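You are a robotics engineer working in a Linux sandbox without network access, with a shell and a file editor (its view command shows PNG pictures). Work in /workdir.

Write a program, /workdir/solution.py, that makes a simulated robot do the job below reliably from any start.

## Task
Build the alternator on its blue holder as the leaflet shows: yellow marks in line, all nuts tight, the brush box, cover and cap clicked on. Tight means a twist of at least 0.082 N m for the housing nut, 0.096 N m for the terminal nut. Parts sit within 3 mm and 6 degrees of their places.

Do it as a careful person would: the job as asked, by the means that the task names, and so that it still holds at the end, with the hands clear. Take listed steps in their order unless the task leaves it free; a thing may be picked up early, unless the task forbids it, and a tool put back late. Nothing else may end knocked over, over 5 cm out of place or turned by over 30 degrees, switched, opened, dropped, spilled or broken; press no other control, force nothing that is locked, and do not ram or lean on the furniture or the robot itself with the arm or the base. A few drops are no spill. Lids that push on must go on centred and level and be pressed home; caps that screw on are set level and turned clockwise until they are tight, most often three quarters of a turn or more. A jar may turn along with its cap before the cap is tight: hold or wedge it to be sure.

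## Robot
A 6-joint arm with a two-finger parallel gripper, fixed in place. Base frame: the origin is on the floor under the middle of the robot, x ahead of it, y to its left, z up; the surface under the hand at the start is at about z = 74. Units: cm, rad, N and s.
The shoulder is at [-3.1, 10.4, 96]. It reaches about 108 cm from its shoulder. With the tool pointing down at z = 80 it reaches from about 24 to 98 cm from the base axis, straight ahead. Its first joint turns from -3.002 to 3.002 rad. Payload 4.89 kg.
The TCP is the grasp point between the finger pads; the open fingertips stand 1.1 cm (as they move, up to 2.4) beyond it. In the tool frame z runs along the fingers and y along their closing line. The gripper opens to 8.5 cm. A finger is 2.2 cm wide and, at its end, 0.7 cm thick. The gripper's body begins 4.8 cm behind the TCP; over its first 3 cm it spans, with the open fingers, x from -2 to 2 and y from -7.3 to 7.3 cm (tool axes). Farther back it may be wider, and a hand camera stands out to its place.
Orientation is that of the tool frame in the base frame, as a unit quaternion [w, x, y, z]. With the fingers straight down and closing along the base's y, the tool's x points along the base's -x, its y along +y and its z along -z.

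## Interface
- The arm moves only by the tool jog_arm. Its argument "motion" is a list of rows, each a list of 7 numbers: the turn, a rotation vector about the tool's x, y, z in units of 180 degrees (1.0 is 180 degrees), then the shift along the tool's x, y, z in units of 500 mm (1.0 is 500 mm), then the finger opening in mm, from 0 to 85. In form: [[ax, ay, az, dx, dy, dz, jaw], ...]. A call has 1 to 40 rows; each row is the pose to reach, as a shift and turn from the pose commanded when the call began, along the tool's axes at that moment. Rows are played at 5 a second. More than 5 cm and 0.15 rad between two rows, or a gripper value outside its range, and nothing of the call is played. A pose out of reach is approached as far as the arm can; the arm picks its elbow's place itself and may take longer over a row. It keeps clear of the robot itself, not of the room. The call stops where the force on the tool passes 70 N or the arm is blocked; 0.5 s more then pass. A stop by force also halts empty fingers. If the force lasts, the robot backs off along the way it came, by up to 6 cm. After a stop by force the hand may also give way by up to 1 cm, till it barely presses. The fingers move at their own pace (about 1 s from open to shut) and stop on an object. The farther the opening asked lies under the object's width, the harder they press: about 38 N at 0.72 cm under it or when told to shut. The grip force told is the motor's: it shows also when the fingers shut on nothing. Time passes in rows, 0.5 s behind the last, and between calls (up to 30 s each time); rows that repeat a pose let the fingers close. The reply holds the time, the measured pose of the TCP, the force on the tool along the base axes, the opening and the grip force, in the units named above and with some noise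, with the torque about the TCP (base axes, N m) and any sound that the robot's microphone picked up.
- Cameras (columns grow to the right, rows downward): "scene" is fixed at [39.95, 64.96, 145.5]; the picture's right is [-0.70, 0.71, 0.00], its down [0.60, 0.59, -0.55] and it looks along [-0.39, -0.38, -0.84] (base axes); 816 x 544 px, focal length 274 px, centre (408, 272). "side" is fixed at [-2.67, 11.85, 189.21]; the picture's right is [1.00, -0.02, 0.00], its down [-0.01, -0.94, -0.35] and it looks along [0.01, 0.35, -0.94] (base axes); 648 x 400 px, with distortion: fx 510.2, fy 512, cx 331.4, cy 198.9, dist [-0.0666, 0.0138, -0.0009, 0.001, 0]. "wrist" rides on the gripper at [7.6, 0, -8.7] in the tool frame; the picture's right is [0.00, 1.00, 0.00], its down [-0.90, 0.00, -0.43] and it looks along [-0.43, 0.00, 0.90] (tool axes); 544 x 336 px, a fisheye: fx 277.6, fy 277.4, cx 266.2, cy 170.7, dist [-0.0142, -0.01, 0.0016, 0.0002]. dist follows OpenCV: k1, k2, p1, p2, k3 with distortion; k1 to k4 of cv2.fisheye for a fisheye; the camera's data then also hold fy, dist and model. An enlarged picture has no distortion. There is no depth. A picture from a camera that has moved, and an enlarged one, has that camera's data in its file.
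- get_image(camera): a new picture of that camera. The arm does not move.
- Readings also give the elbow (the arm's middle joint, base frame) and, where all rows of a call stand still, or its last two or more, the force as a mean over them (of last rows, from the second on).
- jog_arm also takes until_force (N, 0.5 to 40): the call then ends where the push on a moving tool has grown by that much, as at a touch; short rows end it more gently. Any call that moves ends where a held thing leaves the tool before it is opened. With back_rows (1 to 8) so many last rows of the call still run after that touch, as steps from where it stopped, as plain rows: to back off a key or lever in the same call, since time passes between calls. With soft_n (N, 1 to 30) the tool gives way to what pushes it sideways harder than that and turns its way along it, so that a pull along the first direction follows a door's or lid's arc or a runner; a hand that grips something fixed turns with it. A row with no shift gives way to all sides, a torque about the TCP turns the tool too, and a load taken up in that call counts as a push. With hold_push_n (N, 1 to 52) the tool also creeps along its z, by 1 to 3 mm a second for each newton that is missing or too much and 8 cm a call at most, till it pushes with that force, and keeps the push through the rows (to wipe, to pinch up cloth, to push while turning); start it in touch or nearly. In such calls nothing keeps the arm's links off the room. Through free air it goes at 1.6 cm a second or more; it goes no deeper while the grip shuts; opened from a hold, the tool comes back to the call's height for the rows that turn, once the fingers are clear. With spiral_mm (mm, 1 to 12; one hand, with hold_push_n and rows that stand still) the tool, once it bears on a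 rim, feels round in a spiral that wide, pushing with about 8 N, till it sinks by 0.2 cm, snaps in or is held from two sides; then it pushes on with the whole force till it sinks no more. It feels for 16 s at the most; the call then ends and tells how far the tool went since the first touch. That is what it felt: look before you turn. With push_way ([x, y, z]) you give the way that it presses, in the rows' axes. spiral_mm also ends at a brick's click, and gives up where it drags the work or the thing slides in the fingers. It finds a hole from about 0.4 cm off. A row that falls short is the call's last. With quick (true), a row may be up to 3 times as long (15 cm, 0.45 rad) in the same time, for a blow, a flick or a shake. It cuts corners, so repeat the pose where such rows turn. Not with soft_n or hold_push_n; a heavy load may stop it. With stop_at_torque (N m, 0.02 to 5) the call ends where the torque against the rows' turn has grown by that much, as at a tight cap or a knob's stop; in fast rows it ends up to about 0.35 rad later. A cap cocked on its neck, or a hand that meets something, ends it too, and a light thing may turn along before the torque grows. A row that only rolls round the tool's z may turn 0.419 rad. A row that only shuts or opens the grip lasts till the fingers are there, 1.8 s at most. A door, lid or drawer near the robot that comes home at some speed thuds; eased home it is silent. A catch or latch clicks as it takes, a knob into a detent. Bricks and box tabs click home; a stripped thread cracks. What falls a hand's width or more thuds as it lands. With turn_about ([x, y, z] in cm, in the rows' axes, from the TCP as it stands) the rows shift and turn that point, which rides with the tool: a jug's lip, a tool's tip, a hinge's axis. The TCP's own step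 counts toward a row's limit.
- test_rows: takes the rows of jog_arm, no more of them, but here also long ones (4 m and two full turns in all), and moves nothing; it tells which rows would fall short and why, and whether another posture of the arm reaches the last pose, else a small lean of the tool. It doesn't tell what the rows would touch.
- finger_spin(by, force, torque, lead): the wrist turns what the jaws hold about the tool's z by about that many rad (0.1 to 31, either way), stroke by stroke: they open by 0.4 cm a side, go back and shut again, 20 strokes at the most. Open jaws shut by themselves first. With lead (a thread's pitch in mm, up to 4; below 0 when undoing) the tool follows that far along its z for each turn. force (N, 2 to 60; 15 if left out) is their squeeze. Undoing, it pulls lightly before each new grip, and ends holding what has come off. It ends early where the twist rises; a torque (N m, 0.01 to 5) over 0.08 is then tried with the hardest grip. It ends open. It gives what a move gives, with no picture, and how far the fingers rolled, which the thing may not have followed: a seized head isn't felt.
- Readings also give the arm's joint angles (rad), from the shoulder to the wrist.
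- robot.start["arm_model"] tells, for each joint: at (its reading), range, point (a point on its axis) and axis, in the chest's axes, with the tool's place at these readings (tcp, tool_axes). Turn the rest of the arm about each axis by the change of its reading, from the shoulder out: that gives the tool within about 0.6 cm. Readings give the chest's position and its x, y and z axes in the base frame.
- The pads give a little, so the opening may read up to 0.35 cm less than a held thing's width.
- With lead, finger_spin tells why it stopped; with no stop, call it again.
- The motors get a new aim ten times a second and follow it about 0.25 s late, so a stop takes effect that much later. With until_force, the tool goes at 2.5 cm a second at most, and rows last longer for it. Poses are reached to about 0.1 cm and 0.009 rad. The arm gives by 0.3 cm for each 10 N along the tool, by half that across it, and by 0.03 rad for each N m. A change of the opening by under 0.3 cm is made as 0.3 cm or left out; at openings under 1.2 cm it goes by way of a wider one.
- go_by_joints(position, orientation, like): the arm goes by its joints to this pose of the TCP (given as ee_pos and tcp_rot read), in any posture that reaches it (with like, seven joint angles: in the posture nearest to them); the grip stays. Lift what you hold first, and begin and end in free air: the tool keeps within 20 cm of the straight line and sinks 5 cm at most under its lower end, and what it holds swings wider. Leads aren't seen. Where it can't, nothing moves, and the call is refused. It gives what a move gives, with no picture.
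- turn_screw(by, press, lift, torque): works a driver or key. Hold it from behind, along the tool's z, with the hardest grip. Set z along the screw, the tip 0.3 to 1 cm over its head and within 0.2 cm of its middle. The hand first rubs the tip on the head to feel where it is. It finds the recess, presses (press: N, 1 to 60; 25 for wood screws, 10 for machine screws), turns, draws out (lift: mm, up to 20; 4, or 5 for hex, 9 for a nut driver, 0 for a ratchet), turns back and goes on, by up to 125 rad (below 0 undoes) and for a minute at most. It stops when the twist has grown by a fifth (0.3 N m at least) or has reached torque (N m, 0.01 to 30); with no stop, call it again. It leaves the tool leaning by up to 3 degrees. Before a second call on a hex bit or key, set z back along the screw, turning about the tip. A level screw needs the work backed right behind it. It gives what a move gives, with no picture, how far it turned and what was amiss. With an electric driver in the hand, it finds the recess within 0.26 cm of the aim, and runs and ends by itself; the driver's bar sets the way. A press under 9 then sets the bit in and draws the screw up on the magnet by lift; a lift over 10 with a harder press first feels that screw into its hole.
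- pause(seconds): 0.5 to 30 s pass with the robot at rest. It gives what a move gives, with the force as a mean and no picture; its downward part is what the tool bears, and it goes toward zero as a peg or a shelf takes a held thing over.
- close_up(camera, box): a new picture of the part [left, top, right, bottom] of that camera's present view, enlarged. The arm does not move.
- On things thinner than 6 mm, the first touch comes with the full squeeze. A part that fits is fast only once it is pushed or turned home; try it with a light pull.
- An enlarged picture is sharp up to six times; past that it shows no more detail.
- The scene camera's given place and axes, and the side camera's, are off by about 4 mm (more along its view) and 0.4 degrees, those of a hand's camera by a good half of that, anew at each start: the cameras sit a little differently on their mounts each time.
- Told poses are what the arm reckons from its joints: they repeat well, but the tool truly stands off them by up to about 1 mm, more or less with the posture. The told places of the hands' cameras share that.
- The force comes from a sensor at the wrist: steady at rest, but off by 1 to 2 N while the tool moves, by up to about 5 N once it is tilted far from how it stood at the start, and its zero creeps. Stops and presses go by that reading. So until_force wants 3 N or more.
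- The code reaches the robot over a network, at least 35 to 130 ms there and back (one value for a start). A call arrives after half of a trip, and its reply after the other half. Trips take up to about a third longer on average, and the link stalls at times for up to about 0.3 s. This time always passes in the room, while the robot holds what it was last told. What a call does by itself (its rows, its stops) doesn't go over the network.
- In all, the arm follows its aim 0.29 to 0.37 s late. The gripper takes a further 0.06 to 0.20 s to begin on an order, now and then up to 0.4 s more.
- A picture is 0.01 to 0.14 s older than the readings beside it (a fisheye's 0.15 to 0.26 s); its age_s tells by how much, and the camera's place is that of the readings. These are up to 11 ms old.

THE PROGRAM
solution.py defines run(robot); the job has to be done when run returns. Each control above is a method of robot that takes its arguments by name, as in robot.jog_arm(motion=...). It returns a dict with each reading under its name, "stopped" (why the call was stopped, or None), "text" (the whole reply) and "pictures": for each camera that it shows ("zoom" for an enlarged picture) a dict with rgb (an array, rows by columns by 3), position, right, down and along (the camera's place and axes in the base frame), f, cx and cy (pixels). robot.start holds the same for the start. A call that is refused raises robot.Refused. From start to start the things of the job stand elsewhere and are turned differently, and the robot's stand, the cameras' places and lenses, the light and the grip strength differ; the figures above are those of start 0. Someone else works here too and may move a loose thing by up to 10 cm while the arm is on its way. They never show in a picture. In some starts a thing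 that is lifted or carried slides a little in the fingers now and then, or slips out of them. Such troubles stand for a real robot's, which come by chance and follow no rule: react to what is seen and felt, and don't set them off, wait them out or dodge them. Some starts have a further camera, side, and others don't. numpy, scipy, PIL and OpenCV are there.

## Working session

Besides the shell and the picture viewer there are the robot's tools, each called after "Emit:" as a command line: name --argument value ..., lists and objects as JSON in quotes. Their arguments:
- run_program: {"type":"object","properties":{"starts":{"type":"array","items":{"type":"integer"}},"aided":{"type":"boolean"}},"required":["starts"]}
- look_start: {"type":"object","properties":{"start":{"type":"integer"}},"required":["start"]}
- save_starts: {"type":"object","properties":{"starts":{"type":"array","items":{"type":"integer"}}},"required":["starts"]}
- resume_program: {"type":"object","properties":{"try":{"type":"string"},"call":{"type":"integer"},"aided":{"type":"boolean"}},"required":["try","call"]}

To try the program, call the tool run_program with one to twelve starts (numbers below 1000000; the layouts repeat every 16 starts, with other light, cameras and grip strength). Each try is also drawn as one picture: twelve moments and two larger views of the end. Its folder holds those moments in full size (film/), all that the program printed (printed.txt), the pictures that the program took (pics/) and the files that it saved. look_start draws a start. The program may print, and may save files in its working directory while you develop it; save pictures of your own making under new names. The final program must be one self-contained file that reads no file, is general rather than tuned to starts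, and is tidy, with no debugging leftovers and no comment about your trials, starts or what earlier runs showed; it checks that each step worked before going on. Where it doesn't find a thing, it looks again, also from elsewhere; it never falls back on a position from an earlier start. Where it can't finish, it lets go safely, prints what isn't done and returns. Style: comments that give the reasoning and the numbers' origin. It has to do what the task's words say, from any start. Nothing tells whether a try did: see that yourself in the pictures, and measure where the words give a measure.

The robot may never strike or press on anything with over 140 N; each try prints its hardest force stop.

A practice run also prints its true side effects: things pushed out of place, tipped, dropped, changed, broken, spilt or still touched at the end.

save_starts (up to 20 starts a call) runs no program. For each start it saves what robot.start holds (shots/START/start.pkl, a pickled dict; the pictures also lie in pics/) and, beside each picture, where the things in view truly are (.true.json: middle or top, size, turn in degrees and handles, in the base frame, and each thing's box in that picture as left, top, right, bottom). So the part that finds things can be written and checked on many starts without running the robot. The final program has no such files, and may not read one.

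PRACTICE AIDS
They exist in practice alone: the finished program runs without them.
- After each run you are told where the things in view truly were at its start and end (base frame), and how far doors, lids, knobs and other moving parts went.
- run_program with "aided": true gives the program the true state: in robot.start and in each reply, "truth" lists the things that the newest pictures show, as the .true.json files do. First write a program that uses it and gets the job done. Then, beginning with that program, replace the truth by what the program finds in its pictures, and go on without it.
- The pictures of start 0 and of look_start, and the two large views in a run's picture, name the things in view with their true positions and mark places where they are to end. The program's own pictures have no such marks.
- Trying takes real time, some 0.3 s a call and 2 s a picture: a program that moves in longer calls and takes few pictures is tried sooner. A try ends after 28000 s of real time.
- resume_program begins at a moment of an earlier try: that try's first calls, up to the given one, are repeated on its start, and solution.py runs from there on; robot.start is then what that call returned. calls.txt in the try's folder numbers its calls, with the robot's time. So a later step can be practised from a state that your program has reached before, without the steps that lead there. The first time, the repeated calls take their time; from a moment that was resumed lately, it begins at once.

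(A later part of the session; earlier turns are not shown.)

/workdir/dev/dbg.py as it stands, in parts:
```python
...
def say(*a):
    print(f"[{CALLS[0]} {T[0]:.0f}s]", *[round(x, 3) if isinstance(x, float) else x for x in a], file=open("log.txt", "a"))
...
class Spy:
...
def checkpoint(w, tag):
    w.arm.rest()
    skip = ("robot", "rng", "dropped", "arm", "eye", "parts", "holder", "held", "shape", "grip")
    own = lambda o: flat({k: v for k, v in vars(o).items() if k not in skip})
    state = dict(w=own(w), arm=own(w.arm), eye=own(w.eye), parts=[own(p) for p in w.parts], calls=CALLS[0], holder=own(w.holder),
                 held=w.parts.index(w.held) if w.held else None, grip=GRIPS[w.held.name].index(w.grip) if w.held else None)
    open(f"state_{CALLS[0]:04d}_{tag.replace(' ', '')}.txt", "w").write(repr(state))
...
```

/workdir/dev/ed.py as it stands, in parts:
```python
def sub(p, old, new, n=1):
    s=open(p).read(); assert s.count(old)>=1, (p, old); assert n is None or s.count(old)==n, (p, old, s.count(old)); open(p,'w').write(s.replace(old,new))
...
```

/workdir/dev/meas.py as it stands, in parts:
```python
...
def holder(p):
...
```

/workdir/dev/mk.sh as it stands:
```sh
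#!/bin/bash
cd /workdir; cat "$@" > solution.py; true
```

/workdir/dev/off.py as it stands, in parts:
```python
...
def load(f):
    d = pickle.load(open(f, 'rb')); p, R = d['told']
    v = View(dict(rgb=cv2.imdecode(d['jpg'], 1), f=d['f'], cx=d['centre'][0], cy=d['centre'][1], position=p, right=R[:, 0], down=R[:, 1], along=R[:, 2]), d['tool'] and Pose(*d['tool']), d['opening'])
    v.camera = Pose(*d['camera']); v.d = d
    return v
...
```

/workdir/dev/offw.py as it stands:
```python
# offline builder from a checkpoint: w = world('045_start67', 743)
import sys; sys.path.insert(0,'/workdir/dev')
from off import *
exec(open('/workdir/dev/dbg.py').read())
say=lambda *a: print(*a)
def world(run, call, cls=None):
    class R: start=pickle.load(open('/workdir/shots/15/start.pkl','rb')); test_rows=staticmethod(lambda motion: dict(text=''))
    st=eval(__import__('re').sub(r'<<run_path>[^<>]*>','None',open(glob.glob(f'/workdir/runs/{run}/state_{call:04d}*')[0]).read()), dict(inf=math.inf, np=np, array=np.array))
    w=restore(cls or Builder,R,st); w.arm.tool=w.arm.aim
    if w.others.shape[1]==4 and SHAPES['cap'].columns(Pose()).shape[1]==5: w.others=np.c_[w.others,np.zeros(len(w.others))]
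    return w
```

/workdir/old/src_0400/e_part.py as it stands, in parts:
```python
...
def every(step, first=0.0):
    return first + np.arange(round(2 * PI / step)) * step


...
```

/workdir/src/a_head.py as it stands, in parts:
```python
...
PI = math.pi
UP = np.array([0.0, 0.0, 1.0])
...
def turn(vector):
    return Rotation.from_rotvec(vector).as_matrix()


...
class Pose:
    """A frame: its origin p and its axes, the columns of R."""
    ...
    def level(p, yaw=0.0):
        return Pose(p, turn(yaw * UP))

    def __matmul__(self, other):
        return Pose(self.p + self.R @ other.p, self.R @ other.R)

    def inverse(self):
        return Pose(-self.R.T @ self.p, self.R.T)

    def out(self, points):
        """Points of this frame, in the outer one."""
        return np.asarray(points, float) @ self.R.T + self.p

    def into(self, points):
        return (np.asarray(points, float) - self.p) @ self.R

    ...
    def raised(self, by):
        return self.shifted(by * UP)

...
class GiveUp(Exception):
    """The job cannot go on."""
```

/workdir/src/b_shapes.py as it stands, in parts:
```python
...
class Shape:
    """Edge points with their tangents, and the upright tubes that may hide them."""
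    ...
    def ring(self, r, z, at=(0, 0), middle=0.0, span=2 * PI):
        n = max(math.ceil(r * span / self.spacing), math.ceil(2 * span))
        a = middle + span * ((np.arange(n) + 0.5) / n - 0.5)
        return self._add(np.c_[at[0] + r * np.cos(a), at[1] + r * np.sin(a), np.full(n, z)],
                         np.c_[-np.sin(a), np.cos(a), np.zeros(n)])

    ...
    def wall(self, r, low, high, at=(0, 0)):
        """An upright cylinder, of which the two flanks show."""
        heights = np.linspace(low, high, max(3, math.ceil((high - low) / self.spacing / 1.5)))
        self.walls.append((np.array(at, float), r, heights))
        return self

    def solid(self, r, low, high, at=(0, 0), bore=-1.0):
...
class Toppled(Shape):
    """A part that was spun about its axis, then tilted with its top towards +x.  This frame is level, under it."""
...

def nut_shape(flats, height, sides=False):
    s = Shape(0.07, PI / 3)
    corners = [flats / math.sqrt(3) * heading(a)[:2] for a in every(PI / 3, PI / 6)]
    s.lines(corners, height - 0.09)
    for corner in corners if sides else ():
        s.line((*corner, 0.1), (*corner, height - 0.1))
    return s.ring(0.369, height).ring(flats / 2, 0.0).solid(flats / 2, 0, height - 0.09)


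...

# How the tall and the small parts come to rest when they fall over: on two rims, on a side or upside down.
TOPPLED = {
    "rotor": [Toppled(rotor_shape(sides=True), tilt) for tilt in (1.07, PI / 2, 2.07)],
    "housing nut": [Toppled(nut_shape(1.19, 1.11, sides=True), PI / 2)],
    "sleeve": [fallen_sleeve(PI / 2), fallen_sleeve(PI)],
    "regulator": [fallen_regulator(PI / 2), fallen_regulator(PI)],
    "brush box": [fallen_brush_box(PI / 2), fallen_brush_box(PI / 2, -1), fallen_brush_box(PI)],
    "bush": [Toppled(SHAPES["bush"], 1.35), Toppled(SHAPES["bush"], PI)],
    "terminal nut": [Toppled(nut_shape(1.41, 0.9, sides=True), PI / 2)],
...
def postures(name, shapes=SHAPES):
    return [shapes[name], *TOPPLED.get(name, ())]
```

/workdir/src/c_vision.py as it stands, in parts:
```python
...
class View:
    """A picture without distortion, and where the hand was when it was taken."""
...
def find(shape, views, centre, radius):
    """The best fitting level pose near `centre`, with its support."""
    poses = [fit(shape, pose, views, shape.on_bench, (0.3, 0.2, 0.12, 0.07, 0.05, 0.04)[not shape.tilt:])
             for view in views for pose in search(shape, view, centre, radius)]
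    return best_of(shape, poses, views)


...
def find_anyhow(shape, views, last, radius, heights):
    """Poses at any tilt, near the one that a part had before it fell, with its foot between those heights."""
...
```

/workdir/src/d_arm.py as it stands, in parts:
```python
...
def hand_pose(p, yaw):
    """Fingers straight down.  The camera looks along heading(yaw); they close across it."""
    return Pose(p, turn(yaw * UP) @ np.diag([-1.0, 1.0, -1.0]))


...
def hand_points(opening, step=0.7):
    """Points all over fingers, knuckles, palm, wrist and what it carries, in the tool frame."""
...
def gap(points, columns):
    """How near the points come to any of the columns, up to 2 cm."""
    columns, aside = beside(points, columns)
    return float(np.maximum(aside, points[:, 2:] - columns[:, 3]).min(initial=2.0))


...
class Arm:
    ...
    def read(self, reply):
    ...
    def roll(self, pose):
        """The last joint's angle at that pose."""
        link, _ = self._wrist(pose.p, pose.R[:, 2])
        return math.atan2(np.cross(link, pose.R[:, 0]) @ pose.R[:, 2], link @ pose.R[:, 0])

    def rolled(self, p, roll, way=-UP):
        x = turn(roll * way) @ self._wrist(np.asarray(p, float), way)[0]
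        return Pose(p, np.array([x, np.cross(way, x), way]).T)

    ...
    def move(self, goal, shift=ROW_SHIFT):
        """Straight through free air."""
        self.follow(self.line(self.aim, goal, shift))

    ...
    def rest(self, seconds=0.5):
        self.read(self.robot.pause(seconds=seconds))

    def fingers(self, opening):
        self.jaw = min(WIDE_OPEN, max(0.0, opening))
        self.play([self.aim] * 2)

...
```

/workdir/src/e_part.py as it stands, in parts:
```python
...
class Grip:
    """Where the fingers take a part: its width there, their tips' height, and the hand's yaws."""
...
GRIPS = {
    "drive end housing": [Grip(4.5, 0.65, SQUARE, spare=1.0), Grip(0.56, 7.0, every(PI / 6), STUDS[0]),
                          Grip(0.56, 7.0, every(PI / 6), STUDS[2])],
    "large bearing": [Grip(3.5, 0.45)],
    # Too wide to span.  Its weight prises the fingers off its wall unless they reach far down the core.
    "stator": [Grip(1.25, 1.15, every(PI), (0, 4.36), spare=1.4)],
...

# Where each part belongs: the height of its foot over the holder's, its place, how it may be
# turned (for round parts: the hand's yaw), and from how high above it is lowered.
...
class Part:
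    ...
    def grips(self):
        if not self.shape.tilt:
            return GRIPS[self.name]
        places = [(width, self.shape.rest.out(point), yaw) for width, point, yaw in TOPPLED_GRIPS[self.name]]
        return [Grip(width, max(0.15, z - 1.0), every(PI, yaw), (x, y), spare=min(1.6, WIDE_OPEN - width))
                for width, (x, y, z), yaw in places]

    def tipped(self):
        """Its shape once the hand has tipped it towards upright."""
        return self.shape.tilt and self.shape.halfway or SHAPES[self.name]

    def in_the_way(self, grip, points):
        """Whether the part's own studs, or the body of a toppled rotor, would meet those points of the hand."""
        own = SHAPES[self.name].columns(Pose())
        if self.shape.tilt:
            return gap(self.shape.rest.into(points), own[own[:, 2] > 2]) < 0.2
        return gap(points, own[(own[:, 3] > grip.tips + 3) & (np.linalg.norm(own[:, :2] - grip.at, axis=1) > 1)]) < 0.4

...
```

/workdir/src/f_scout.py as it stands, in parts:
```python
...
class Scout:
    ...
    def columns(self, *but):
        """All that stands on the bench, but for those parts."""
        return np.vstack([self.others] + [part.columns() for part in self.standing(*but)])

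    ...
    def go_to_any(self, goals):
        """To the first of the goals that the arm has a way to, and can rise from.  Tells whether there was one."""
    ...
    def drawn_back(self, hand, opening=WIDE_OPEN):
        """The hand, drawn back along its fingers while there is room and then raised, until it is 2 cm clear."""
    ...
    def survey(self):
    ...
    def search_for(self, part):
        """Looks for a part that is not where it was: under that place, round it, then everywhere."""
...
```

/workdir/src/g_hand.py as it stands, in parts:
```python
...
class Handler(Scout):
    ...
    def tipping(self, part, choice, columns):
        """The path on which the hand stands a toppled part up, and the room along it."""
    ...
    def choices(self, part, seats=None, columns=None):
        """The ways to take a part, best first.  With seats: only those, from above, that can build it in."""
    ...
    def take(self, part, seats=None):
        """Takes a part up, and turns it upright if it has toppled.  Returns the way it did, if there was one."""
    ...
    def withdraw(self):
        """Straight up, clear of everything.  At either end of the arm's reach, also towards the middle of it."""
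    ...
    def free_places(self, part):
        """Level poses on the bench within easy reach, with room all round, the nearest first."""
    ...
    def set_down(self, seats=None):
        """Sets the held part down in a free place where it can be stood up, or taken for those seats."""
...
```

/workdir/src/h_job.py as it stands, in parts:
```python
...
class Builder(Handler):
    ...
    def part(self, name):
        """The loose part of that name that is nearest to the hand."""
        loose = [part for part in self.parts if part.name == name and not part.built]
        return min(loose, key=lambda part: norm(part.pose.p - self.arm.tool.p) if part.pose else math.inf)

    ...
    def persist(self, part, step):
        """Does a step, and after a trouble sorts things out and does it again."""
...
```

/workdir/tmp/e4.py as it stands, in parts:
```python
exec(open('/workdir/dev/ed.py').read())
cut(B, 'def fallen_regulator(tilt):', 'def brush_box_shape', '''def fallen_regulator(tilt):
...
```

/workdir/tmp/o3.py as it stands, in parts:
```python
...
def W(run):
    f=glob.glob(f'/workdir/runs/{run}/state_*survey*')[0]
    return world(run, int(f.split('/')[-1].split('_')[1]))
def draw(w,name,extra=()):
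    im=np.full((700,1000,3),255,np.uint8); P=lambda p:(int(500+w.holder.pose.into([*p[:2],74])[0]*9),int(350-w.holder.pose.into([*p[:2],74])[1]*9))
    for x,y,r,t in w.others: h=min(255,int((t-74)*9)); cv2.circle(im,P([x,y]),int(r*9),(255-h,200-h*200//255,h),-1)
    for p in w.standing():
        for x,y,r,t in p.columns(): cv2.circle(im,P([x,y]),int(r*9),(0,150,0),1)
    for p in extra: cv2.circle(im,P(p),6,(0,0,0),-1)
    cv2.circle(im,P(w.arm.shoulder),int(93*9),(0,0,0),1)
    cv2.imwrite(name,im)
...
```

View /workdir/tmp/s.png

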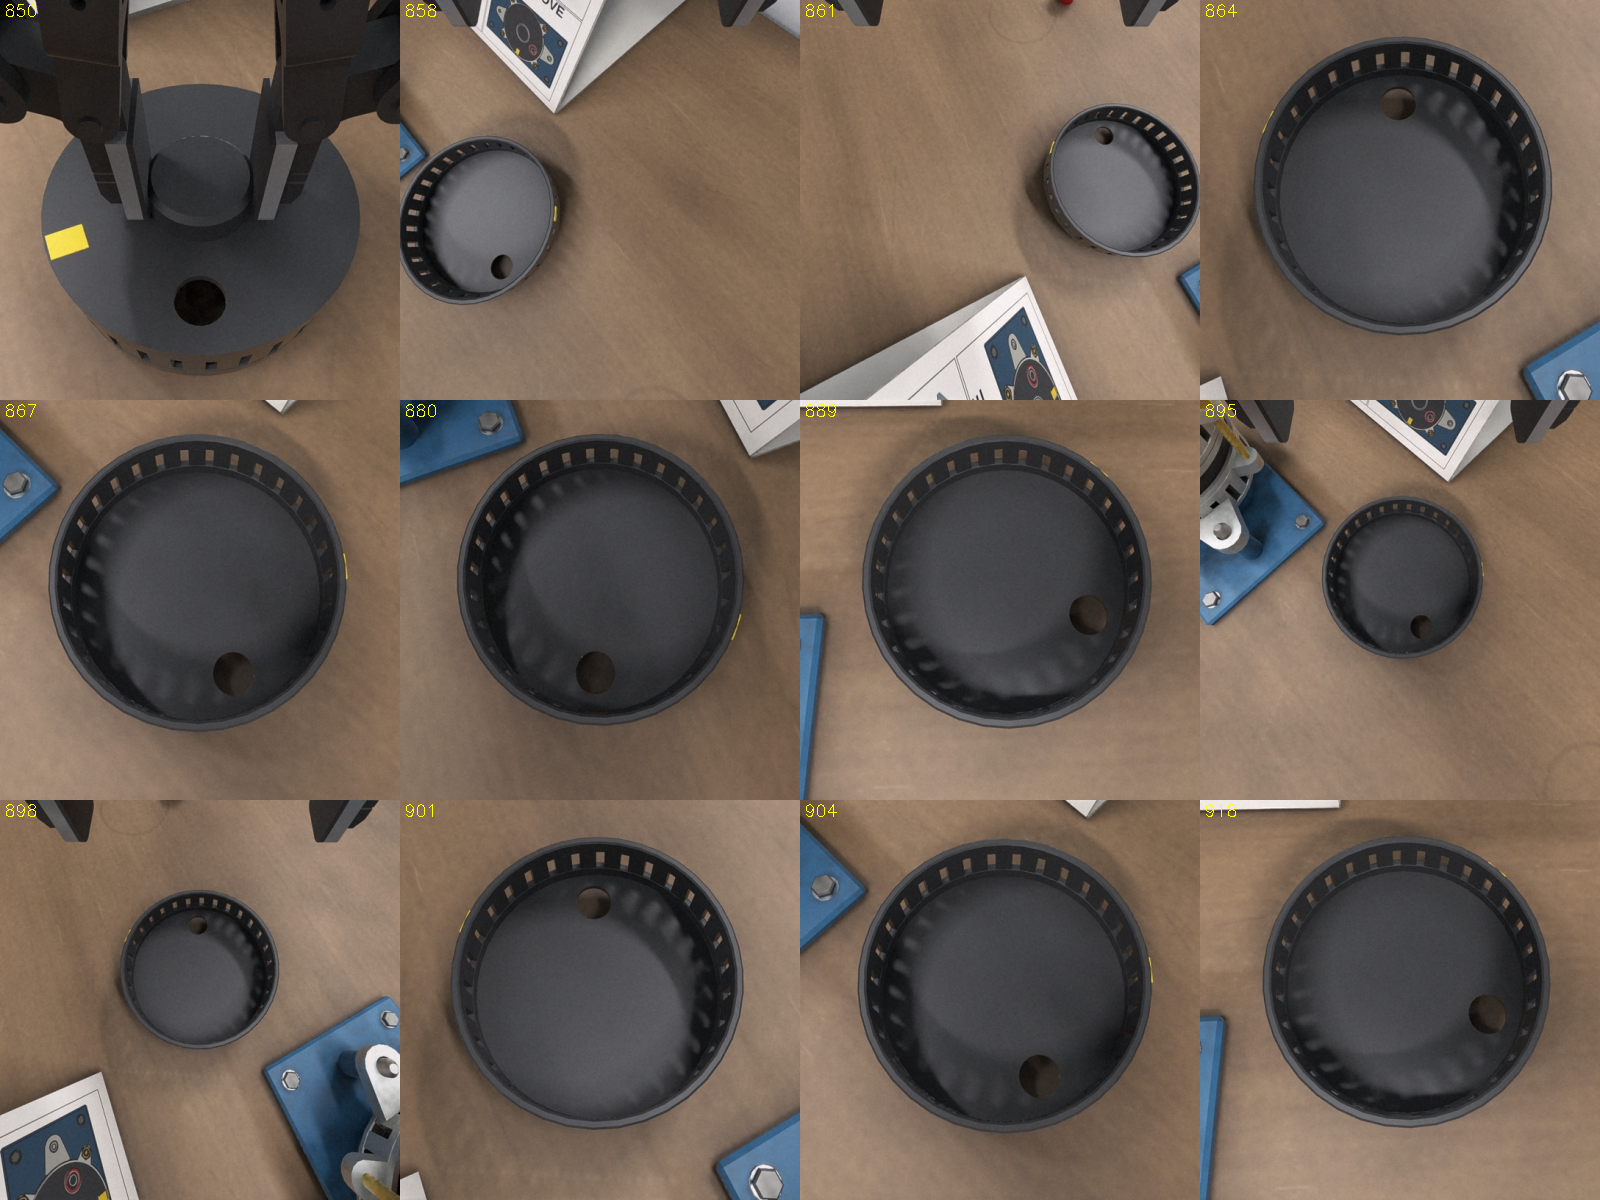

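```bash
cd /workdir && cat dev/ed.py dev/r11.py dev/b.sh && cat > tmp/e1.py <<'E'
exec(open('/workdir/dev/ed.py').read())
sub('/workdir/src/b_shapes.py','''def nut_shape(''','''def fallen_cover(tilt):
    s = Shape(0.3, 0).ring(5.196, 3.42).ring(5.196, 0.0).ring(4.95, 0.0).wall(5.196, 0.2, 3.2)
    s.ring(1.683, 3.42).ring(1.683, 4.4).ring(1.5, 4.63).solid(1.683, 3.42, 4.4).solid(1.5, 4.4, 4.63)
    return Toppled(s.solid(5.196, 0, 3.42, bore=4.95).solid(5.196, 3.2, 3.42), tilt)


def nut_shape(''')
sub('/workdir/src/b_shapes.py','''    "bush": [Toppled(''','''    "cover": [fallen_cover(PI / 2), fallen_cover(PI)],
    "bush": [Toppled(''')
sub('/workdir/src/b_shapes.py','''# How the tall and the small parts come to rest''','''# How the tall and the light parts come to rest''')
sub('/workdir/src/e_part.py','''# Where each part belongs:''','''# The cover is too wide to span.  Upside down it is taken by its curved wall; on its edge, by the boss,
# which the corners of leaning fingers just reach.
FALLEN_COVER_GRIPS = {PI: Grip(0.45, 3.2, every(PI), (0, 4.97), spare=1.6),
                      PI / 2: Grip(3.37, 3.6, every(PI), (2.58, 0))}

# Where each part belongs:''')
sub('/workdir/src/e_part.py','''            return GRIPS[self.name]
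''','''            return GRIPS[self.name]
        if self.name == "cover":
            return [FALLEN_COVER_GRIPS[self.shape.tilt]]
''')
sub('/workdir/src/e_part.py','''or the body of a toppled rotor, would''','''or its wide body if it lies on its side, would''')
sub('/workdir/src/e_part.py','''            return gap(self.shape.rest.into(points), own[own[:, 2] > 2]) < 0.2''','''            return self.shape.tilt < PI and gap(self.shape.rest.into(points), own[own[:, 2] > 2]) < 0.2''')
E
python3 tmp/e1.py; cat dev/off.py | head -40; cat runs/054_start162/pics/880_zoom.json | head -c 600
```

```text
def sub(p, old, new, n=1):
    s=open(p).read(); assert s.count(old)>=1, (p, old); assert n is None or s.count(old)==n, (p, old, s.count(old)); open(p,'w').write(s.replace(old,new))
def cut(p, start, end, new):
    s=open(p).read(); a=s.index(start); b=s.index(end,a) if end else len(s); open(p,'w').write(s[:a]+new+s[b:])
A,B,V,W,D,E,F,G,H=['/workdir/src/'+n+'.py' for n in 'a_head b_shapes c_vision c_wmap d_arm e_part f_scout g_hand h_job'.split()]
def run(robot):
    robot = Spy(robot)
    w = restore(Builder, robot, STATE)
    real = w.others
    for name, a, r in (("cap", 0.0, 6.6), ("housing nut", 1.0, 6.3), ("terminal nut", 2.0, 6.6), ("bush", 3.0, 7.0), ("terminal nut", 4.0, 7.5), ("housing nut", 5.0, 8), ("cap", 2.0, 8.0), ("bush", 5.0, 9.0)):
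        part = w.part(name); w.others = real
        try:
            w.inspect(part); p0 = part.pose.p
            w.others = np.vstack([real, [*(p0 + r * heading(a))[:2], 5.4, w.bench + 10]])
            ok = w.rake(part); part.lost = True; w.others = real
            w.inspect(part)
            say("RESULT", name, ok, part.pose.p - p0, part.shape.tilt)
        except Trouble as t:
            say("RESULT", name, t); w.others = real
            try: w.search_for(part); say("   found", part.pose.p - p0, part.shape.tilt)
            except GiveUp as t: say(t)
    w.leave()
#!/bin/bash
# dev/b.sh tail.py [state file]
cd /workdir; S=tmp/state.py; if [ -n "$2" ]; then (echo -n "STATE = "; cat $2; echo) > $S; else echo "STATE = None" > $S; fi
dev/mk.sh src/[a-y]_*.py dev/dbg.py $S $1; python3 -m py_compile solution.py 2>&1 | cut -c1-200
import pickle, glob, sys, time
for f in sorted(glob.glob('/workdir/src/[a-y]_*.py')): exec(open(f).read())
np.set_printoptions(suppress=True, precision=2, linewidth=170)
def load(f):
    d = pickle.load(open(f, 'rb')); p, R = d['told']
    v = View(dict(rgb=cv2.imdecode(d['jpg'], 1), f=d['f'], cx=d['centre'][0], cy=d['centre'][1], position=p, right=R[:, 0], down=R[:, 1], along=R[:, 2]), d['tool'] and Pose(*d['tool']), d['opening'])
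    v.camera = Pose(*d['camera']); v.d = d
    return v
def sheet(ims, cols, name='/workdir/tmp/s.png', scale=1):
    h, w = max(i.shape[0] for i in ims), max(i.shape[1] for i in ims)
    out = np.zeros((h * -(-len(ims) // cols), w * cols, 3), np.uint8)
    for k, i in enumerate(ims): out[k // cols * h:k // cols * h + i.shape[0], k % cols * w:k % cols * w + i.shape[1]] = i
    cv2.imwrite(name, cv2.resize(out[..., ::-1], None, fx=scale, fy=scale, interpolation=cv2.INTER_AREA))
RUNS = sorted(glob.glob('/workdir/runs/01[89]_*/truth.pk'), key=lambda f: int(f.split('start')[1].split('/')[0]))
NAMES = {'wound stator': 'stator', 'small rotor': 'rotor', 'bearing sleeve': 'sleeve', 'small rectifier': 'rectifier', 'blue regulator': 'regulator', 'terminal bush': 'bush', 'end cover': 'cover', 'terminal cap': 'cap'}
def survey(f):
    d = pickle.load(open(f, 'rb')); H = Pose(*d['holder']); things = []
    for t in d['truth']:
        n = NAMES.get(t['name'], t['name']); pose = Pose.level([*t['centre'][:2], t['foot_top_z'][0]], math.radians(t['yaw']))
        off = {'rectifier': (0, -1.33, 0), 'brush box': (0, .68, 0), 'drive end housing': (-.28, 0, 0)}.get(n, (0, 0, 0))
        things.append((n, pose @ Pose(off)))
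    return H, [load(g) for g in sorted(glob.glob(f.replace('truth.pk', 's*.pk')))], things
{"position": [66.88, -33.23, 97.47], "right": [-0.9308, 0.3656, 0.0002], "down": [0.3307, 0.8415, 0.4272], "along": [0.1559, 0.3977, -0.9042], "f": 701.5, "cx": 272.5, "cy": 495.3, "age_s": 0.253}
```

```bash
cd /workdir && cat > tmp/c1.py <<'E'
exec(open('/workdir/tmp/o3.py').read().split('if __name__')[0])
import json
def pic(run,n):
    d=json.load(open(f'/workdir/runs/{run}/pics/{n:03d}_zoom.json')); d['rgb']=cv2.imread(f'/workdir/runs/{run}/pics/{n:03d}_zoom.png')[...,::-1].copy()
    return View(d)
foot=np.array([68.2,-29.7,74.0])
for ns in ((864,867),(880,),(901,904),(889,)):
    views=[pic('054_start162',n) for n in ns]
    t=time.time()
    print(ns,[(round(s.tilt,2),round(r[0],2),r[1].p) for s in postures('cover') for r in [find(s,views,foot,1.5)]],round(time.time()-t,1))
for run,ns,foot in (('054_start162',(846,),[78.6,-41.3,74]),):
    views=[pic(run,n) for n in ns]
    print(ns,[(round(s.tilt,2),round(r[0],2),r[1].p) for s in postures('cover') for r in [find(s,views,np.array(foot),1.5)]])
views=[pic('054_start162',n) for n in (858,861)]
for s in postures('cover'):
    t=time.time(); f=find_anyhow(s,views,Pose.level([69,-31,90],0),2.5,(74,76)); print(s.tilt,round(f[0][0],2),f[0][1].p,f[0][1].tilt,round(time.time()-t,1))
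w=W('052_start149'); part=w.part('cover')
for p in w.parts:
    if p.name not in ('cover','bush','cap','terminal nut'): p.pose=None
for shape in postures('cover')[1:]:
  for yaw in (0,1,2,3,4,5)[:1 if shape.tilt==PI else 6]:
    part.shape=shape; part.pose=Pose.level([60,25,w.bench],yaw); t=time.time()
    c=w.choices(part); print(shape.tilt,yaw,len(c),[(x.lean,len(x.tipping)) for x in c[:6]],round(time.time()-t,1))
    if c and c[0].tipping:
        ch=c[0]; end=ch.tipping[-1]; own=end@(ch.pose@shape.rest).inverse().__matmul__(ch.hand).inverse()
        part.shape=part.tipped(); part.pose=own@part.shape.rest.inverse(); print('  pose',part.pose.p,part.pose.tilt)
        end=end.raised(w.bench-part.pose.p[2]); part.pose=part.pose.raised(w.bench-part.pose.p[2])
        back=w.drawn_back(end.raised(1.5),ch.wide); print('  withdraw in tool frame',end.into(back.p),'lean',end.R[:,2])
E
python3 tmp/c1.py
```

```text
(864, 867) [(0.0, 0.31, array([ 68.447, -29.562,  74.001])), (1.57, 0.23, array([ 68.141, -27.947,  73.999])), (3.14, 0.6, array([ 68.164, -29.651,  73.927]))] 0.9
(880,) [(0.0, 0.49, array([ 68.388, -29.517,  74.02 ])), (1.57, 0.28, array([ 67.291, -30.384,  74.005])), (3.14, 0.81, array([ 68.31 , -29.673,  73.9  ]))] 0.4
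(901, 904) [(0.0, 0.3, array([ 68.463, -29.567,  73.978])), (1.57, 0.23, array([ 66.582, -28.157,  73.994])), (3.14, 0.58, array([ 68.167, -29.667,  73.902]))] 0.9
(889,) [(0.0, 0.46, array([ 68.436, -29.787,  74.007])), (1.57, 0.27, array([ 68.815, -30.419,  74.001])), (3.14, 0.73, array([ 68.255, -29.756,  73.862]))] 0.4
(846,) [(0.0, 0.95, array([ 78.737, -41.245,  73.946])), (1.57, 0.15, array([ 80.156, -42.813,  74.003])), (3.14, 0.44, array([ 78.645, -41.403,  73.758]))]
0.0 0.38 [ 67.736 -29.64   73.932] 0.04543436905758466 5.5
1.5707963267948966 0.3 [ 69.818 -32.09   73.453] 0.029922842959319445 10.5
3.141592653589793 0.73 [ 68.073 -29.667  73.791] 0.04797568262988201 1.1
1.5707963267948966 0 0 [] 0.0
1.5707963267948966 1 3 [(0.8, 18), (0.95, 18), (-0.8, 18)] 0.0
  pose [58.749 23.052 74.277] 0.0
  withdraw in tool frame [-1.045  0.    -3.076] lean [ 0.376  0.586 -0.717]
1.5707963267948966 2 3 [(0.8, 18), (0.95, 18), (-0.8, 18)] 0.0
  pose [60.963 22.895 74.277] 0.0
  withdraw in tool frame [-1.045 -0.    -3.076] lean [-0.29   0.634 -0.717]
1.5707963267948966 3 3 [(-0.8, 18), (0.8, 0), (0.95, 0)] 0.0
  pose [58.875 25.16  74.277] 0.0
  withdraw in tool frame [ 1.045 -0.    -3.076] lean [-0.69   0.098 -0.717]
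1.5707963267948966 4 3 [(-0.8, 18), (0.8, 18), (0.95, 18)] 0.0
  pose [61.513 26.752 74.277] 0.0
  withdraw in tool frame [ 1.045  0.    -3.076] lean [-0.455 -0.527 -0.717]
1.5707963267948966 5 3 [(-0.8, 18), (0.8, 18), (0.95, 18)] 0.0
  pose [59.343 27.22  74.277] 0.0
  withdraw in tool frame [ 1.045 -0.    -3.076] lean [ 0.198 -0.668 -0.717]
3.141592653589793 0 427 [(-0.8, 18), (0.8, 18), (-0.8, 18), (0.8, 18), (-0.8, 18), (-0.8, 18)] 1.8
  pose [61.157 22.995 74.277] 0.0
  withdraw in tool frame [ 1.045  0.    -7.076] lean [ 0.348 -0.603 -0.717]
```

```bash
cd /workdir && cat > dev/r13.py <<'E'
def true_cover(w):
    r = w.robot.get_image(camera="scene"); t = r.get("truth") or []; t = t["things"] if isinstance(t, dict) else t
    say("TRUE", [(x["centre"], x.get("tilt")) for x in t if x["name"] == "end cover"])
def flip(w, part):
    global LEANS
    arm, keep = w.arm, LEANS
    LEANS = (-0.8,)
    try: choice = w.take(part)
    finally: LEANS = keep
    if not choice: raise GiveUp("no leaning grip")
    lying = Toppled(TOPPLED["cover"][0].upright, 1.98)
    points = hand_points(4.6)
    for place in itertools.islice(w.free_places(part), 0, None, 5):
        options = []
        for yaw in every(PI / 8):
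            hand = arm.rolled(place.p + 10 * UP, 0); hand = hand_pose(hand.p, yaw) @ Pose(R=turn([0, 1.18, 0]))
            hand = hand.raised(w.bench + 0.6 - (hand @ w.in_hand).out(lying.skin)[:, 2].min())
            options.append((min(w.room(hand, points, w.columns()), w.room(hand @ Pose((0, 0, -8)), points, w.columns())) - 0.1 * abs(arm.roll(hand)), hand))
        for room, hand in sorted(options, key=lambda o: -o[0])[:4]:
            if room > 0.2 and w.go_to_any([hand.raised(8)]):
                arm.move(hand, 1.0); arm.fingers(4.6); w.held = None
                arm.move(hand @ Pose((0, 0, -8)), 0.5); arm.rest(2)
                part.pose = Pose.level([*hand.p[:2], w.bench], 0).raised(6)
                w.withdraw(); true_cover(w); w.search_for(part)
                return
    raise GiveUp("no place to flip")
def run(robot):
    robot = Spy(robot)
    w = Builder(robot)
    w.survey(); w.stack, w.holder.built = w.holder.pose, True
    checkpoint(w, "survey")
    part, seats = w.part("cover"), w.seats("cover")
    try:
        w.persist(part, functools.partial(w.bring, part, seats)); w.set_down(seats)
        for _ in range(2):
            flip(w, part); checkpoint(w, "flipped")
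            w.persist(part, functools.partial(w.bring, part, seats)); say("RESULT brought"); true_cover(w)
            w.set_down(seats)
    except (Trouble, GiveUp, robot.Refused) as reason:
        print(f"Stopped, as {reason}.")
    raise RuntimeError("harness only")
E
dev/b.sh dev/r13.py
```

```text
(no output)
```

Emit:
run_program --starts '[166,162,160,159]' --aided true

```text
start 166: the program crashed; ended at 95 s after 46 calls; force stops 0; side effects: alt cover is still touched; picture: runs/055_start166/film.png
truly, at the start (base frame, cm): drive end housing middle [20.8, 56.2, 78.9], turned 122.0 degrees; large bearing middle [60.4, 30.1, 74.5], turned -85.0 degrees; wound stator middle [12.6, 77.4, 76.2], turned 174.0 degrees; small rotor middle [47.7, 63.5, 80.9], turned -44.0 degrees; small bearing middle [74.3, 27.9, 74.4], turned 131.0 degrees; bearing sleeve middle [58.1, 13.1, 74.5], turned 154.0 degrees; slip ring housing middle [38.1, 88.4, 79.0], turned 87.0 degrees; small rectifier middle [67.6, 43.3, 75.0], turned 53.0 degrees; blue regulator middle [49.6, 26.8, 75.0], turned -50.0 degrees; terminal bush middle [64.2, 23.6, 75.2], turned 141.0 degrees; housing nut middle [39.6, 32.8, 74.5], turned -46.0 degrees; housing nut middle [59.7, 57.3, 74.5], turned 1.0 degrees; housing nut middle [33.9, 32.9, 74.5], turned -127.0 degrees; housing nut middle [35.6, 51.2, 74.5], turned -53.0 degrees; brush box middle [38.8, 43.4, 75.0], turned -85.0 degrees; end cover middle [85.9, 29.9, 76.3], turned 129.0 degrees
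truly, at the end (base frame, cm): drive end housing middle [20.8, 56.2, 78.9], turned 122.0 degrees; large bearing middle [60.4, 30.1, 74.5], turned -85.0 degrees; wound stator middle [12.6, 77.4, 76.2], turned 174.0 degrees; small rotor middle [47.7, 63.5, 80.9], turned -44.0 degrees; small bearing middle [74.3, 27.9, 74.4], turned 131.0 degrees; bearing sleeve middle [58.1, 13.1, 74.5], turned 154.0 degrees; slip ring housing middle [38.1, 88.4, 79.0], turned 87.0 degrees; small rectifier middle [67.6, 43.3, 75.0], turned 53.0 degrees; blue regulator middle [49.6, 26.8, 75.0], turned -50.0 degrees; terminal bush middle [64.2, 23.6, 75.2], turned 141.0 degrees; housing nut middle [39.6, 32.8, 74.5], turned -46.0 degrees; housing nut middle [33.9, 32.9, 74.5], turned -127.0 degrees; brush box middle [38.8, 43.4, 75.0], turned -85.0 degrees; end cover middle [86.0, 29.9, 92.9], turned 129.0 degrees; terminal nut middle [65.6, 34.6, 74.4], turned -131.0 degrees; terminal cap middle [71.0, 12.2, 74.7], turned -64.0 degrees
Trying again: there is no way for the arm.
Stopped, as there is no place to set the cover down.
Traceback (most recent call last):
  File "solution.py", line 2613, in run
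    raise RuntimeError("harness only")
RuntimeError: harness only

start 162: the program crashed; ended at 104 s after 57 calls; force stops 0; side effects: none; picture: runs/055_start162/film.png
truly, at the start (base frame, cm): drive end housing middle [59.1, 10.1, 78.9], turned -90.0 degrees; large bearing middle [40.2, -21.8, 74.5], turned -29.0 degrees; wound stator middle [40.2, 26.9, 76.2], turned 24.0 degrees; small rotor middle [35.2, 8.5, 80.9], turned -75.0 degrees; small bearing middle [39.7, -55.0, 74.4], turned -4.0 degrees; bearing sleeve middle [43.7, -49.7, 74.5], turned -14.0 degrees; slip ring housing middle [65.0, 29.8, 79.0], turned -23.0 degrees; small rectifier middle [47.5, -10.4, 75.0], turned 33.0 degrees; blue regulator middle [54.6, -32.5, 75.0], turned 150.0 degrees; terminal bush middle [61.6, -47.4, 75.2], turned -161.0 degrees; housing nut middle [58.1, -42.2, 74.5], turned -150.0 degrees; housing nut middle [49.2, -18.4, 74.5], turned -175.0 degrees; housing nut middle [50.1, -37.3, 74.5], turned -168.0 degrees; housing nut middle [63.3, -34.5, 74.5], turned -102.0 degrees; brush box middle [46.0, -28.4, 75.0], turned 123.0 degrees; end cover middle [78.6, -41.3, 76.3], turned -96.0 degrees
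truly, at the end (base frame, cm): drive end housing middle [59.1, 10.1, 78.9], turned -90.0 degrees; large bearing middle [40.2, -21.8, 74.5], turned -29.0 degrees; wound stator middle [40.2, 26.9, 76.2], turned 24.0 degrees; small rotor middle [35.2, 8.5, 80.9], turned -75.0 degrees; small bearing middle [39.7, -55.0, 74.4], turned -4.0 degrees; bearing sleeve middle [43.7, -49.7, 74.5], turned -14.0 degrees; slip ring housing middle [65.0, 29.8, 79.0], turned -23.0 degrees; small rectifier middle [47.5, -10.4, 75.0], turned 33.0 degrees; blue regulator middle [54.6, -32.5, 75.0], turned 150.0 degrees; terminal bush middle [61.6, -47.4, 75.2], turned -161.0 degrees; housing nut middle [58.1, -42.2, 74.5], turned -150.0 degrees; housing nut middle [49.2, -18.4, 74.5], turned -175.0 degrees; housing nut middle [50.1, -37.3, 74.5], turned -168.0 degrees; housing nut middle [63.3, -34.5, 74.5], turned -102.0 degrees; brush box middle [46.0, -28.4, 75.0], turned 123.0 degrees; end cover middle [69.3, -35.0, 76.3], turned -113.0 degrees
Stopped, as the part slipped out of the fingers.
Traceback (most recent call last):
  File "solution.py", line 2613, in run
    raise RuntimeError("harness only")
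RuntimeError: harness only

start 160: the program crashed; ended at 524 s after 1817 calls; force stops 0; side effects: none; picture: runs/055_start160/film.png
truly, at the start (base frame, cm): drive end housing middle [1.6, 38.5, 78.9], turned 67.0 degrees; large bearing middle [8.3, 68.2, 74.5], turned 77.0 degrees; wound stator middle [-17.7, 52.4, 76.2], turned 0.0 degrees; small rotor middle [-31.0, 52.9, 80.9], turned -44.0 degrees; small bearing middle [33.8, 35.9, 74.4], turned 52.0 degrees; bearing sleeve middle [-11.9, 36.3, 74.5], turned 49.0 degrees; slip ring housing middle [-37.2, 73.3, 79.0], turned -137.0 degrees; small rectifier middle [28.1, 54.9, 75.0], turned -149.0 degrees; blue regulator middle [15.6, 44.1, 75.0], turned 48.0 degrees; terminal bush middle [12.7, 58.7, 75.2], turned -32.0 degrees; housing nut middle [17.0, 33.1, 74.5], turned 56.0 degrees; housing nut middle [15.8, 50.9, 74.5], turned 43.0 degrees; housing nut middle [35.4, 74.1, 74.5], turned -45.0 degrees; housing nut middle [25.9, 47.2, 74.5], turned -178.0 degrees; brush box middle [37.9, 61.5, 75.0], turned -144.0 degrees; end cover middle [32.4, 83.1, 76.3], turned 171.0 degrees
truly, at the end (base frame, cm): drive end housing middle [1.6, 38.5, 78.9], turned 67.0 degrees; large bearing middle [8.3, 68.2, 74.5], turned 77.0 degrees; wound stator middle [-17.7, 52.4, 76.2], turned 0.0 degrees; small rotor middle [-31.0, 52.9, 80.9], turned -44.0 degrees; small bearing middle [33.8, 35.9, 74.4], turned 52.0 degrees; bearing sleeve middle [-11.9, 36.3, 74.5], turned 49.0 degrees; slip ring housing middle [-37.2, 73.3, 79.0], turned -137.0 degrees; small rectifier middle [28.1, 54.9, 75.0], turned -149.0 degrees; blue regulator middle [15.6, 44.1, 75.0], turned 48.0 degrees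; terminal bush middle [12.7, 58.7, 75.2], turned -32.0 degrees; housing nut middle [17.0, 33.1, 74.5], turned 56.0 degrees; housing nut middle [15.8, 50.9, 74.5], turned 43.0 degrees; housing nut middle [35.4, 74.1, 74.5], turned -45.0 degrees; housing nut middle [25.9, 47.2, 74.5], turned -178.0 degrees; brush box middle [37.9, 61.5, 75.0], turned -144.0 degrees; end cover middle [-28.4, 32.6, 76.4], turned -15.0 degrees
Trying again: the fingers cannot get at what seems to be the cover.
Trying again: the fingers cannot get at what seems to be the cover.
Trying again: the fingers cannot get at what seems to be the cover.
Trying again: the fingers cannot get at what seems to be the cover.
Trying again: the fingers cannot get at what seems to be the cover.
Trying again: the fingers cannot get at what seems to be the cover.
Trying again: the fingers cannot get at what seems to be the cover.
Trying again: the fingers cannot get at what seems to be the cover.
Trying again: the fingers cannot get at what seems to be the cover.
Stopped, as the cover would not go in.
Traceback (most recent call last):
  File "solution.py", line 2613, in run
    raise RuntimeError("harness only")
RuntimeError: harness only

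start 159: the program crashed; ended at 420 s after 260 calls; force stops 0; side effects: none; picture: runs/055_start159/film.png
truly, at the start (base frame, cm): drive end housing middle [36.4, 42.1, 78.9], turned -46.0 degrees; large bearing middle [46.1, 8.1, 74.5], turned -145.0 degrees; wound stator middle [19.0, 71.6, 76.2], turned 81.0 degrees; small rotor middle [20.4, 48.3, 80.9], turned 77.0 degrees; small bearing middle [50.6, 28.3, 74.4], turned -115.0 degrees; bearing sleeve middle [62.1, 41.3, 74.5], turned -43.0 degrees; slip ring housing middle [34.9, 84.8, 79.0], turned 13.0 degrees; small rectifier middle [40.6, 17.8, 75.0], turned 174.0 degrees; blue regulator middle [70.6, 12.1, 75.0], turned -83.0 degrees; terminal bush middle [59.6, -1.1, 75.2], turned -19.0 degrees; housing nut middle [67.4, 42.8, 74.5], turned 123.0 degrees; housing nut middle [56.3, 50.4, 74.5], turned 118.0 degrees; housing nut middle [68.0, 28.9, 74.5], turned -6.0 degrees; housing nut middle [68.5, 18.9, 74.5], turned -54.0 degrees; brush box middle [86.0, 54.5, 75.0], turned 13.0 degrees; end cover middle [78.7, 28.1, 76.3], turned -49.0 degrees
truly, at the end (base frame, cm): drive end housing middle [36.4, 42.1, 78.9], turned -46.0 degrees; large bearing middle [46.1, 8.1, 74.5], turned -145.0 degrees; wound stator middle [19.0, 71.6, 76.2], turned 81.0 degrees; small rotor middle [20.4, 48.3, 80.9], turned 77.0 degrees; small bearing middle [50.6, 28.3, 74.4], turned -115.0 degrees; bearing sleeve middle [62.1, 41.3, 74.5], turned -43.0 degrees; slip ring housing middle [34.9, 84.8, 79.0], turned 13.0 degrees; small rectifier middle [40.6, 17.8, 75.0], turned 174.0 degrees; blue regulator middle [70.6, 12.1, 75.0], turned -83.0 degrees; terminal bush middle [59.6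, -1.1, 75.2], turned -19.0 degrees; housing nut middle [67.4, 42.8, 74.5], turned 123.0 degrees; housing nut middle [56.3, 50.4, 74.5], turned 118.0 degrees; housing nut middle [68.0, 28.9, 74.5], turned -6.0 degrees; housing nut middle [68.5, 18.9, 74.5], turned -54.0 degrees; brush box middle [86.0, 54.5, 75.0], turned 13.0 degrees; end cover middle [8.4, 58.8, 76.3], turned -9.0 degrees
Traceback (most recent call last):
  File "solution.py", line 2613, in run
    raise RuntimeError("harness only")
RuntimeError: harness only
```

```bash
cd /workdir; grep -v "^ *call\|jog_arm\|test_rows" runs/055_start159/log.txt | grep -E "TRUE|RESULT|gripped|set down|look|search|levels|grip " | cut -c1-190 | head -70; echo; grep -E "TRUE|RESULT|gripped|set down|look|search|levels" runs/055_start160/log.txt | cut -c1-190 | head -24; ls runs/055_start160/state* runs/055_start166/state*
cat > tmp/c2.py <<'E'
exec(open('/workdir/tmp/o3.py').read().split('if __name__')[0])
w=W('055_start166'); draw(w,'/workdir/tmp/s.png',[w.part('cover').pose.p])
E
python3 tmp/c2.py
```

```text
[45 81s] look cover [78.76  27.995 74.054] -0.858 tilt 0.000 sup 0.96 
[48 88s] gripped cover 3.35 [-0.18 -0.53  0.72] [-0.     0.035  0.021] lean 0.0
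[49 88s] grip cover [78.752 28.03  74.061] -0.858 tilt 0.001 sup 0.86 d=[-0.036 -0.004 -0.008] r=[0.    0.001 0.001]
[59 108s] set down cover [ 8.488 58.79  74.067] -0.025
[66 116s] look cover [ 8.523 58.798 74.056] -0.163 tilt 0.000 sup 0.83 
[71 125s] gripped cover 3.4 [ 2.19 -0.95  0.56] [-0.005 -0.045 -0.043] lean -0.8
[72 125s] grip cover [ 8.497 58.726 74.07 ] -0.163 tilt 0.004 sup 0.81 d=[-0.02   0.075 -0.   ] r=[-0.002  0.002  0.003]
[81 145s] TRUE [([3.2, 49.4, 79.2], 90)]
[85 152s] search cover 1.571 (array([ 3.67 , 49.221, 74.05 ]), 1.175531557987491)
[90 161s] look cover [ 3.631 49.225 74.042] 1.177 tilt 0.000 sup 0.77 
[94 164s] look2_1.6 cover [ 3.63  49.234 74.027] 1.177 tilt 0.000 sup 0.75 
[99 171s] look cover [ 3.616 49.254 73.974] 1.181 tilt 0.000 sup 0.87 
[103 175s] look2_1.6 cover [ 3.618 49.252 73.983] 1.18 tilt 0.000 sup 0.87 
[108 185s] gripped cover 3.27 [ 1.19 -3.8  -0.03] [0.017 0.003 0.011] lean 0.8
[109 185s] grip cover [ 3.65  49.233 73.942] 1.176 tilt 0.005 sup 0.94 d=[-0.025 -0.036  0.033] r=[-0.     0.003  0.005]
[114 194s] set down cover [ 4.081 50.346 74.067] 0.039
[121 203s] look cover [ 4.131 50.349 74.074] -1.673 tilt 0.000 sup 0.95 
[124 206s] look2_0.0 cover [ 4.133 50.348 74.082] -1.673 tilt 0.000 sup 0.95 
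[128 215s] gripped cover 3.35 [-0.14 -0.5   0.36] [0.057 0.012 0.012] lean 0.0
[129 215s] grip cover [ 4.164 50.344 74.066] -1.675 tilt 0.001 sup 0.89 d=[-0.011 -0.029  0.017] r=[0.    0.001 0.001]
[135 224s] RESULT brought
[136 224s] TRUE [([45.4, 48.9, 92.6], 0)]
[141 235s] set down cover [ 8.488 58.79  74.067] -0.015
[148 244s] look cover [ 8.523 58.814 74.06 ] -0.165 tilt 0.000 sup 0.82 
[152 247s] look2_0.0 cover [ 8.519 58.815 74.056] -0.165 tilt 0.000 sup 0.84 
[157 257s] gripped cover 3.27 [ 2.21 -1.68  0.55] [ 0.008 -0.01   0.007] lean -0.8
[158 257s] grip cover [ 8.512 58.743 74.078] -0.166 tilt 0.004 sup 0.82 d=[-0.025  0.07  -0.005] r=[-0.002  0.002  0.003]
[167 278s] TRUE [([3.1, 63.0, 76.4], 180)]
[171 285s] search cover 0.0 (array([ 2.948, 62.992, 74.037]), -1.560857687192348)
[175 293s] look cover [ 3.263 63.096 74.121] 2.935 tilt 0.000 sup 0.46 
[178 296s] look2_3.1 cover [ 3.184 62.937 73.987] 0.0 tilt 0.000 sup 0.79 
[183 303s] look cover [ 3.176 62.956 73.953] 0.0 tilt 0.000 sup 0.66 
[187 306s] look2_3.1 cover [ 3.177 62.952 73.939] -0.0 tilt 0.000 sup 0.68 
[192 320s] gripped cover 0.45 [ 2.06 -2.71  0.11] [ 0.004  0.012 -0.058] lean 0.8
[193 320s] grip cover [ 3.2   62.908 73.942] 0.519 tilt 0.004 sup 0.29 d=[ 0.004 -0.05  -0.   ] r=[ 0.    -0.     0.006]
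[198 330s] set down cover [ 5.111 63.993 74.067] -0.017
[204 338s] look cover [ 4.352 63.22  74.121] 0.348 tilt 0.000 sup 0.58 
[207 341s] look2_1.6 cover [ 4.35  63.237 74.185] 0.348 tilt 0.000 sup 0.60 
[212 347s] look cover [ 4.472 63.204 73.957] 0.351 tilt 0.000 sup 0.90 
[216 350s] look2_1.6 cover [ 4.444 63.201 73.955] 0.352 tilt 0.000 sup 0.80 
[221 361s] gripped cover 3.33 [ 1.93 -2.42  0.13] [ 0.009 -0.02  -0.031] lean 0.8
[222 361s] grip cover [ 4.467 63.148 73.943] 0.344 tilt 0.008 sup 0.96 d=[-0.011 -0.058  0.005] r=[-0.     0.001  0.011]
[227 371s] set down cover [ 2.24  62.38  74.067] 0.024
[234 379s] look cover [ 2.287 62.396 74.066] -2.078 tilt 0.000 sup 0.96 
[237 382s] look2_0.0 cover [ 2.273 62.402 74.063] -2.078 tilt 0.000 sup 0.95 
[240 386s] look cover [ 2.294 62.405 74.085] -2.077 tilt 0.000 sup 0.93 
[243 390s] look2_0.0 cover [ 2.274 62.397 74.072] -2.078 tilt 0.000 sup 0.90 
[246 398s] gripped cover 3.35 [-0.59 -0.31  0.76] [-0.024  0.033 -0.038] lean 0.0
[247 398s] grip cover [ 2.306 62.426 74.079] -2.078 tilt 0.001 sup 0.91 d=[-0.043  0.002 -0.007] r=[ 0.001 -0.     0.   ]
[252 407s] RESULT brought
[253 407s] TRUE [([45.4, 48.9, 92.5], 0)]
[258 418s] set down cover [ 8.488 58.79  74.067] -0.019

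[51 74s] look cover [32.358 83.046 74.086] 2.986 tilt 0.000 sup 0.92 
[54 80s] gripped cover 3.36 [-0.4   0.12  0.02] [-0.008  0.024  0.038] lean 0.0
[66 102s] set down cover [-27.668  37.792  74.077] -0.007
[133 115s] look cover [-27.705  37.818  74.074] 0.671 tilt 0.000 sup 0.85 
[138 123s] gripped cover 3.28 [-0.95  0.63 -0.91] [ 0.022  0.032 -0.041] lean -0.8
[160 142s] TRUE [([-28.4, 32.6, 76.4], 180)]
[170 149s] search cover 0.0 (array([-28.418,  32.326,  74.136]), 0.03988424694929239)
[176 155s] look cover [-28.641  32.664  74.13 ] -1.554 tilt 0.000 sup 0.45 
[186 158s] look2_3.1 cover [-28.474  32.568  74.021] -0.0 tilt 0.000 sup 0.77 
[262 171s] look cover [-28.449  32.564  74.018] -0.0 tilt 0.000 sup 0.84 
[266 174s] look2_3.1 cover [-28.441  32.571  74.011] 0.0 tilt 0.000 sup 0.85 
[351 192s] search cover 0.0 (array([-28.405,  32.315,  74.134]), 0.7274335195794811)
[362 197s] look cover [-28.797  32.424  74.129] -0.802 tilt 0.000 sup 0.44 
[372 200s] look2_3.1 cover [-28.475  32.546  74.01 ] -0.0 tilt 0.000 sup 0.75 
[448 214s] look cover [-28.429  32.569  74.022] 0.0 tilt 0.000 sup 0.84 
[452 217s] look2_3.1 cover [-28.426  32.582  74.006] 0.0 tilt 0.000 sup 0.83 
[536 236s] search cover 0.0 (array([-28.419,  32.292,  74.141]), 0.7238568031492553)
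[547 241s] look cover [-28.796  32.452  74.117] -0.011 tilt 0.000 sup 0.45 
[557 244s] look2_3.1 cover [-28.477  32.552  74.013] -0.0 tilt 0.000 sup 0.75 
[633 258s] look cover [-28.445  32.572  74.02 ] -0.0 tilt 0.000 sup 0.85 
[637 261s] look2_3.1 cover [-28.436  32.578  74.012] 0.0 tilt 0.000 sup 0.83 
[721 279s] search cover 0.0 (array([-28.404,  32.322,  74.139]), 0.7172062996643638)
[732 284s] look cover [-28.806  32.425  74.122] -0.798 tilt 0.000 sup 0.44 
[742 288s] look2_3.1 cover [-28.473  32.55   74.002] 0.0 tilt 0.000 sup 0.74 
runs/055_start160/state_0048_survey.txt
runs/055_start160/state_0171_flipped.txt
runs/055_start166/state_0037_survey.txt
```

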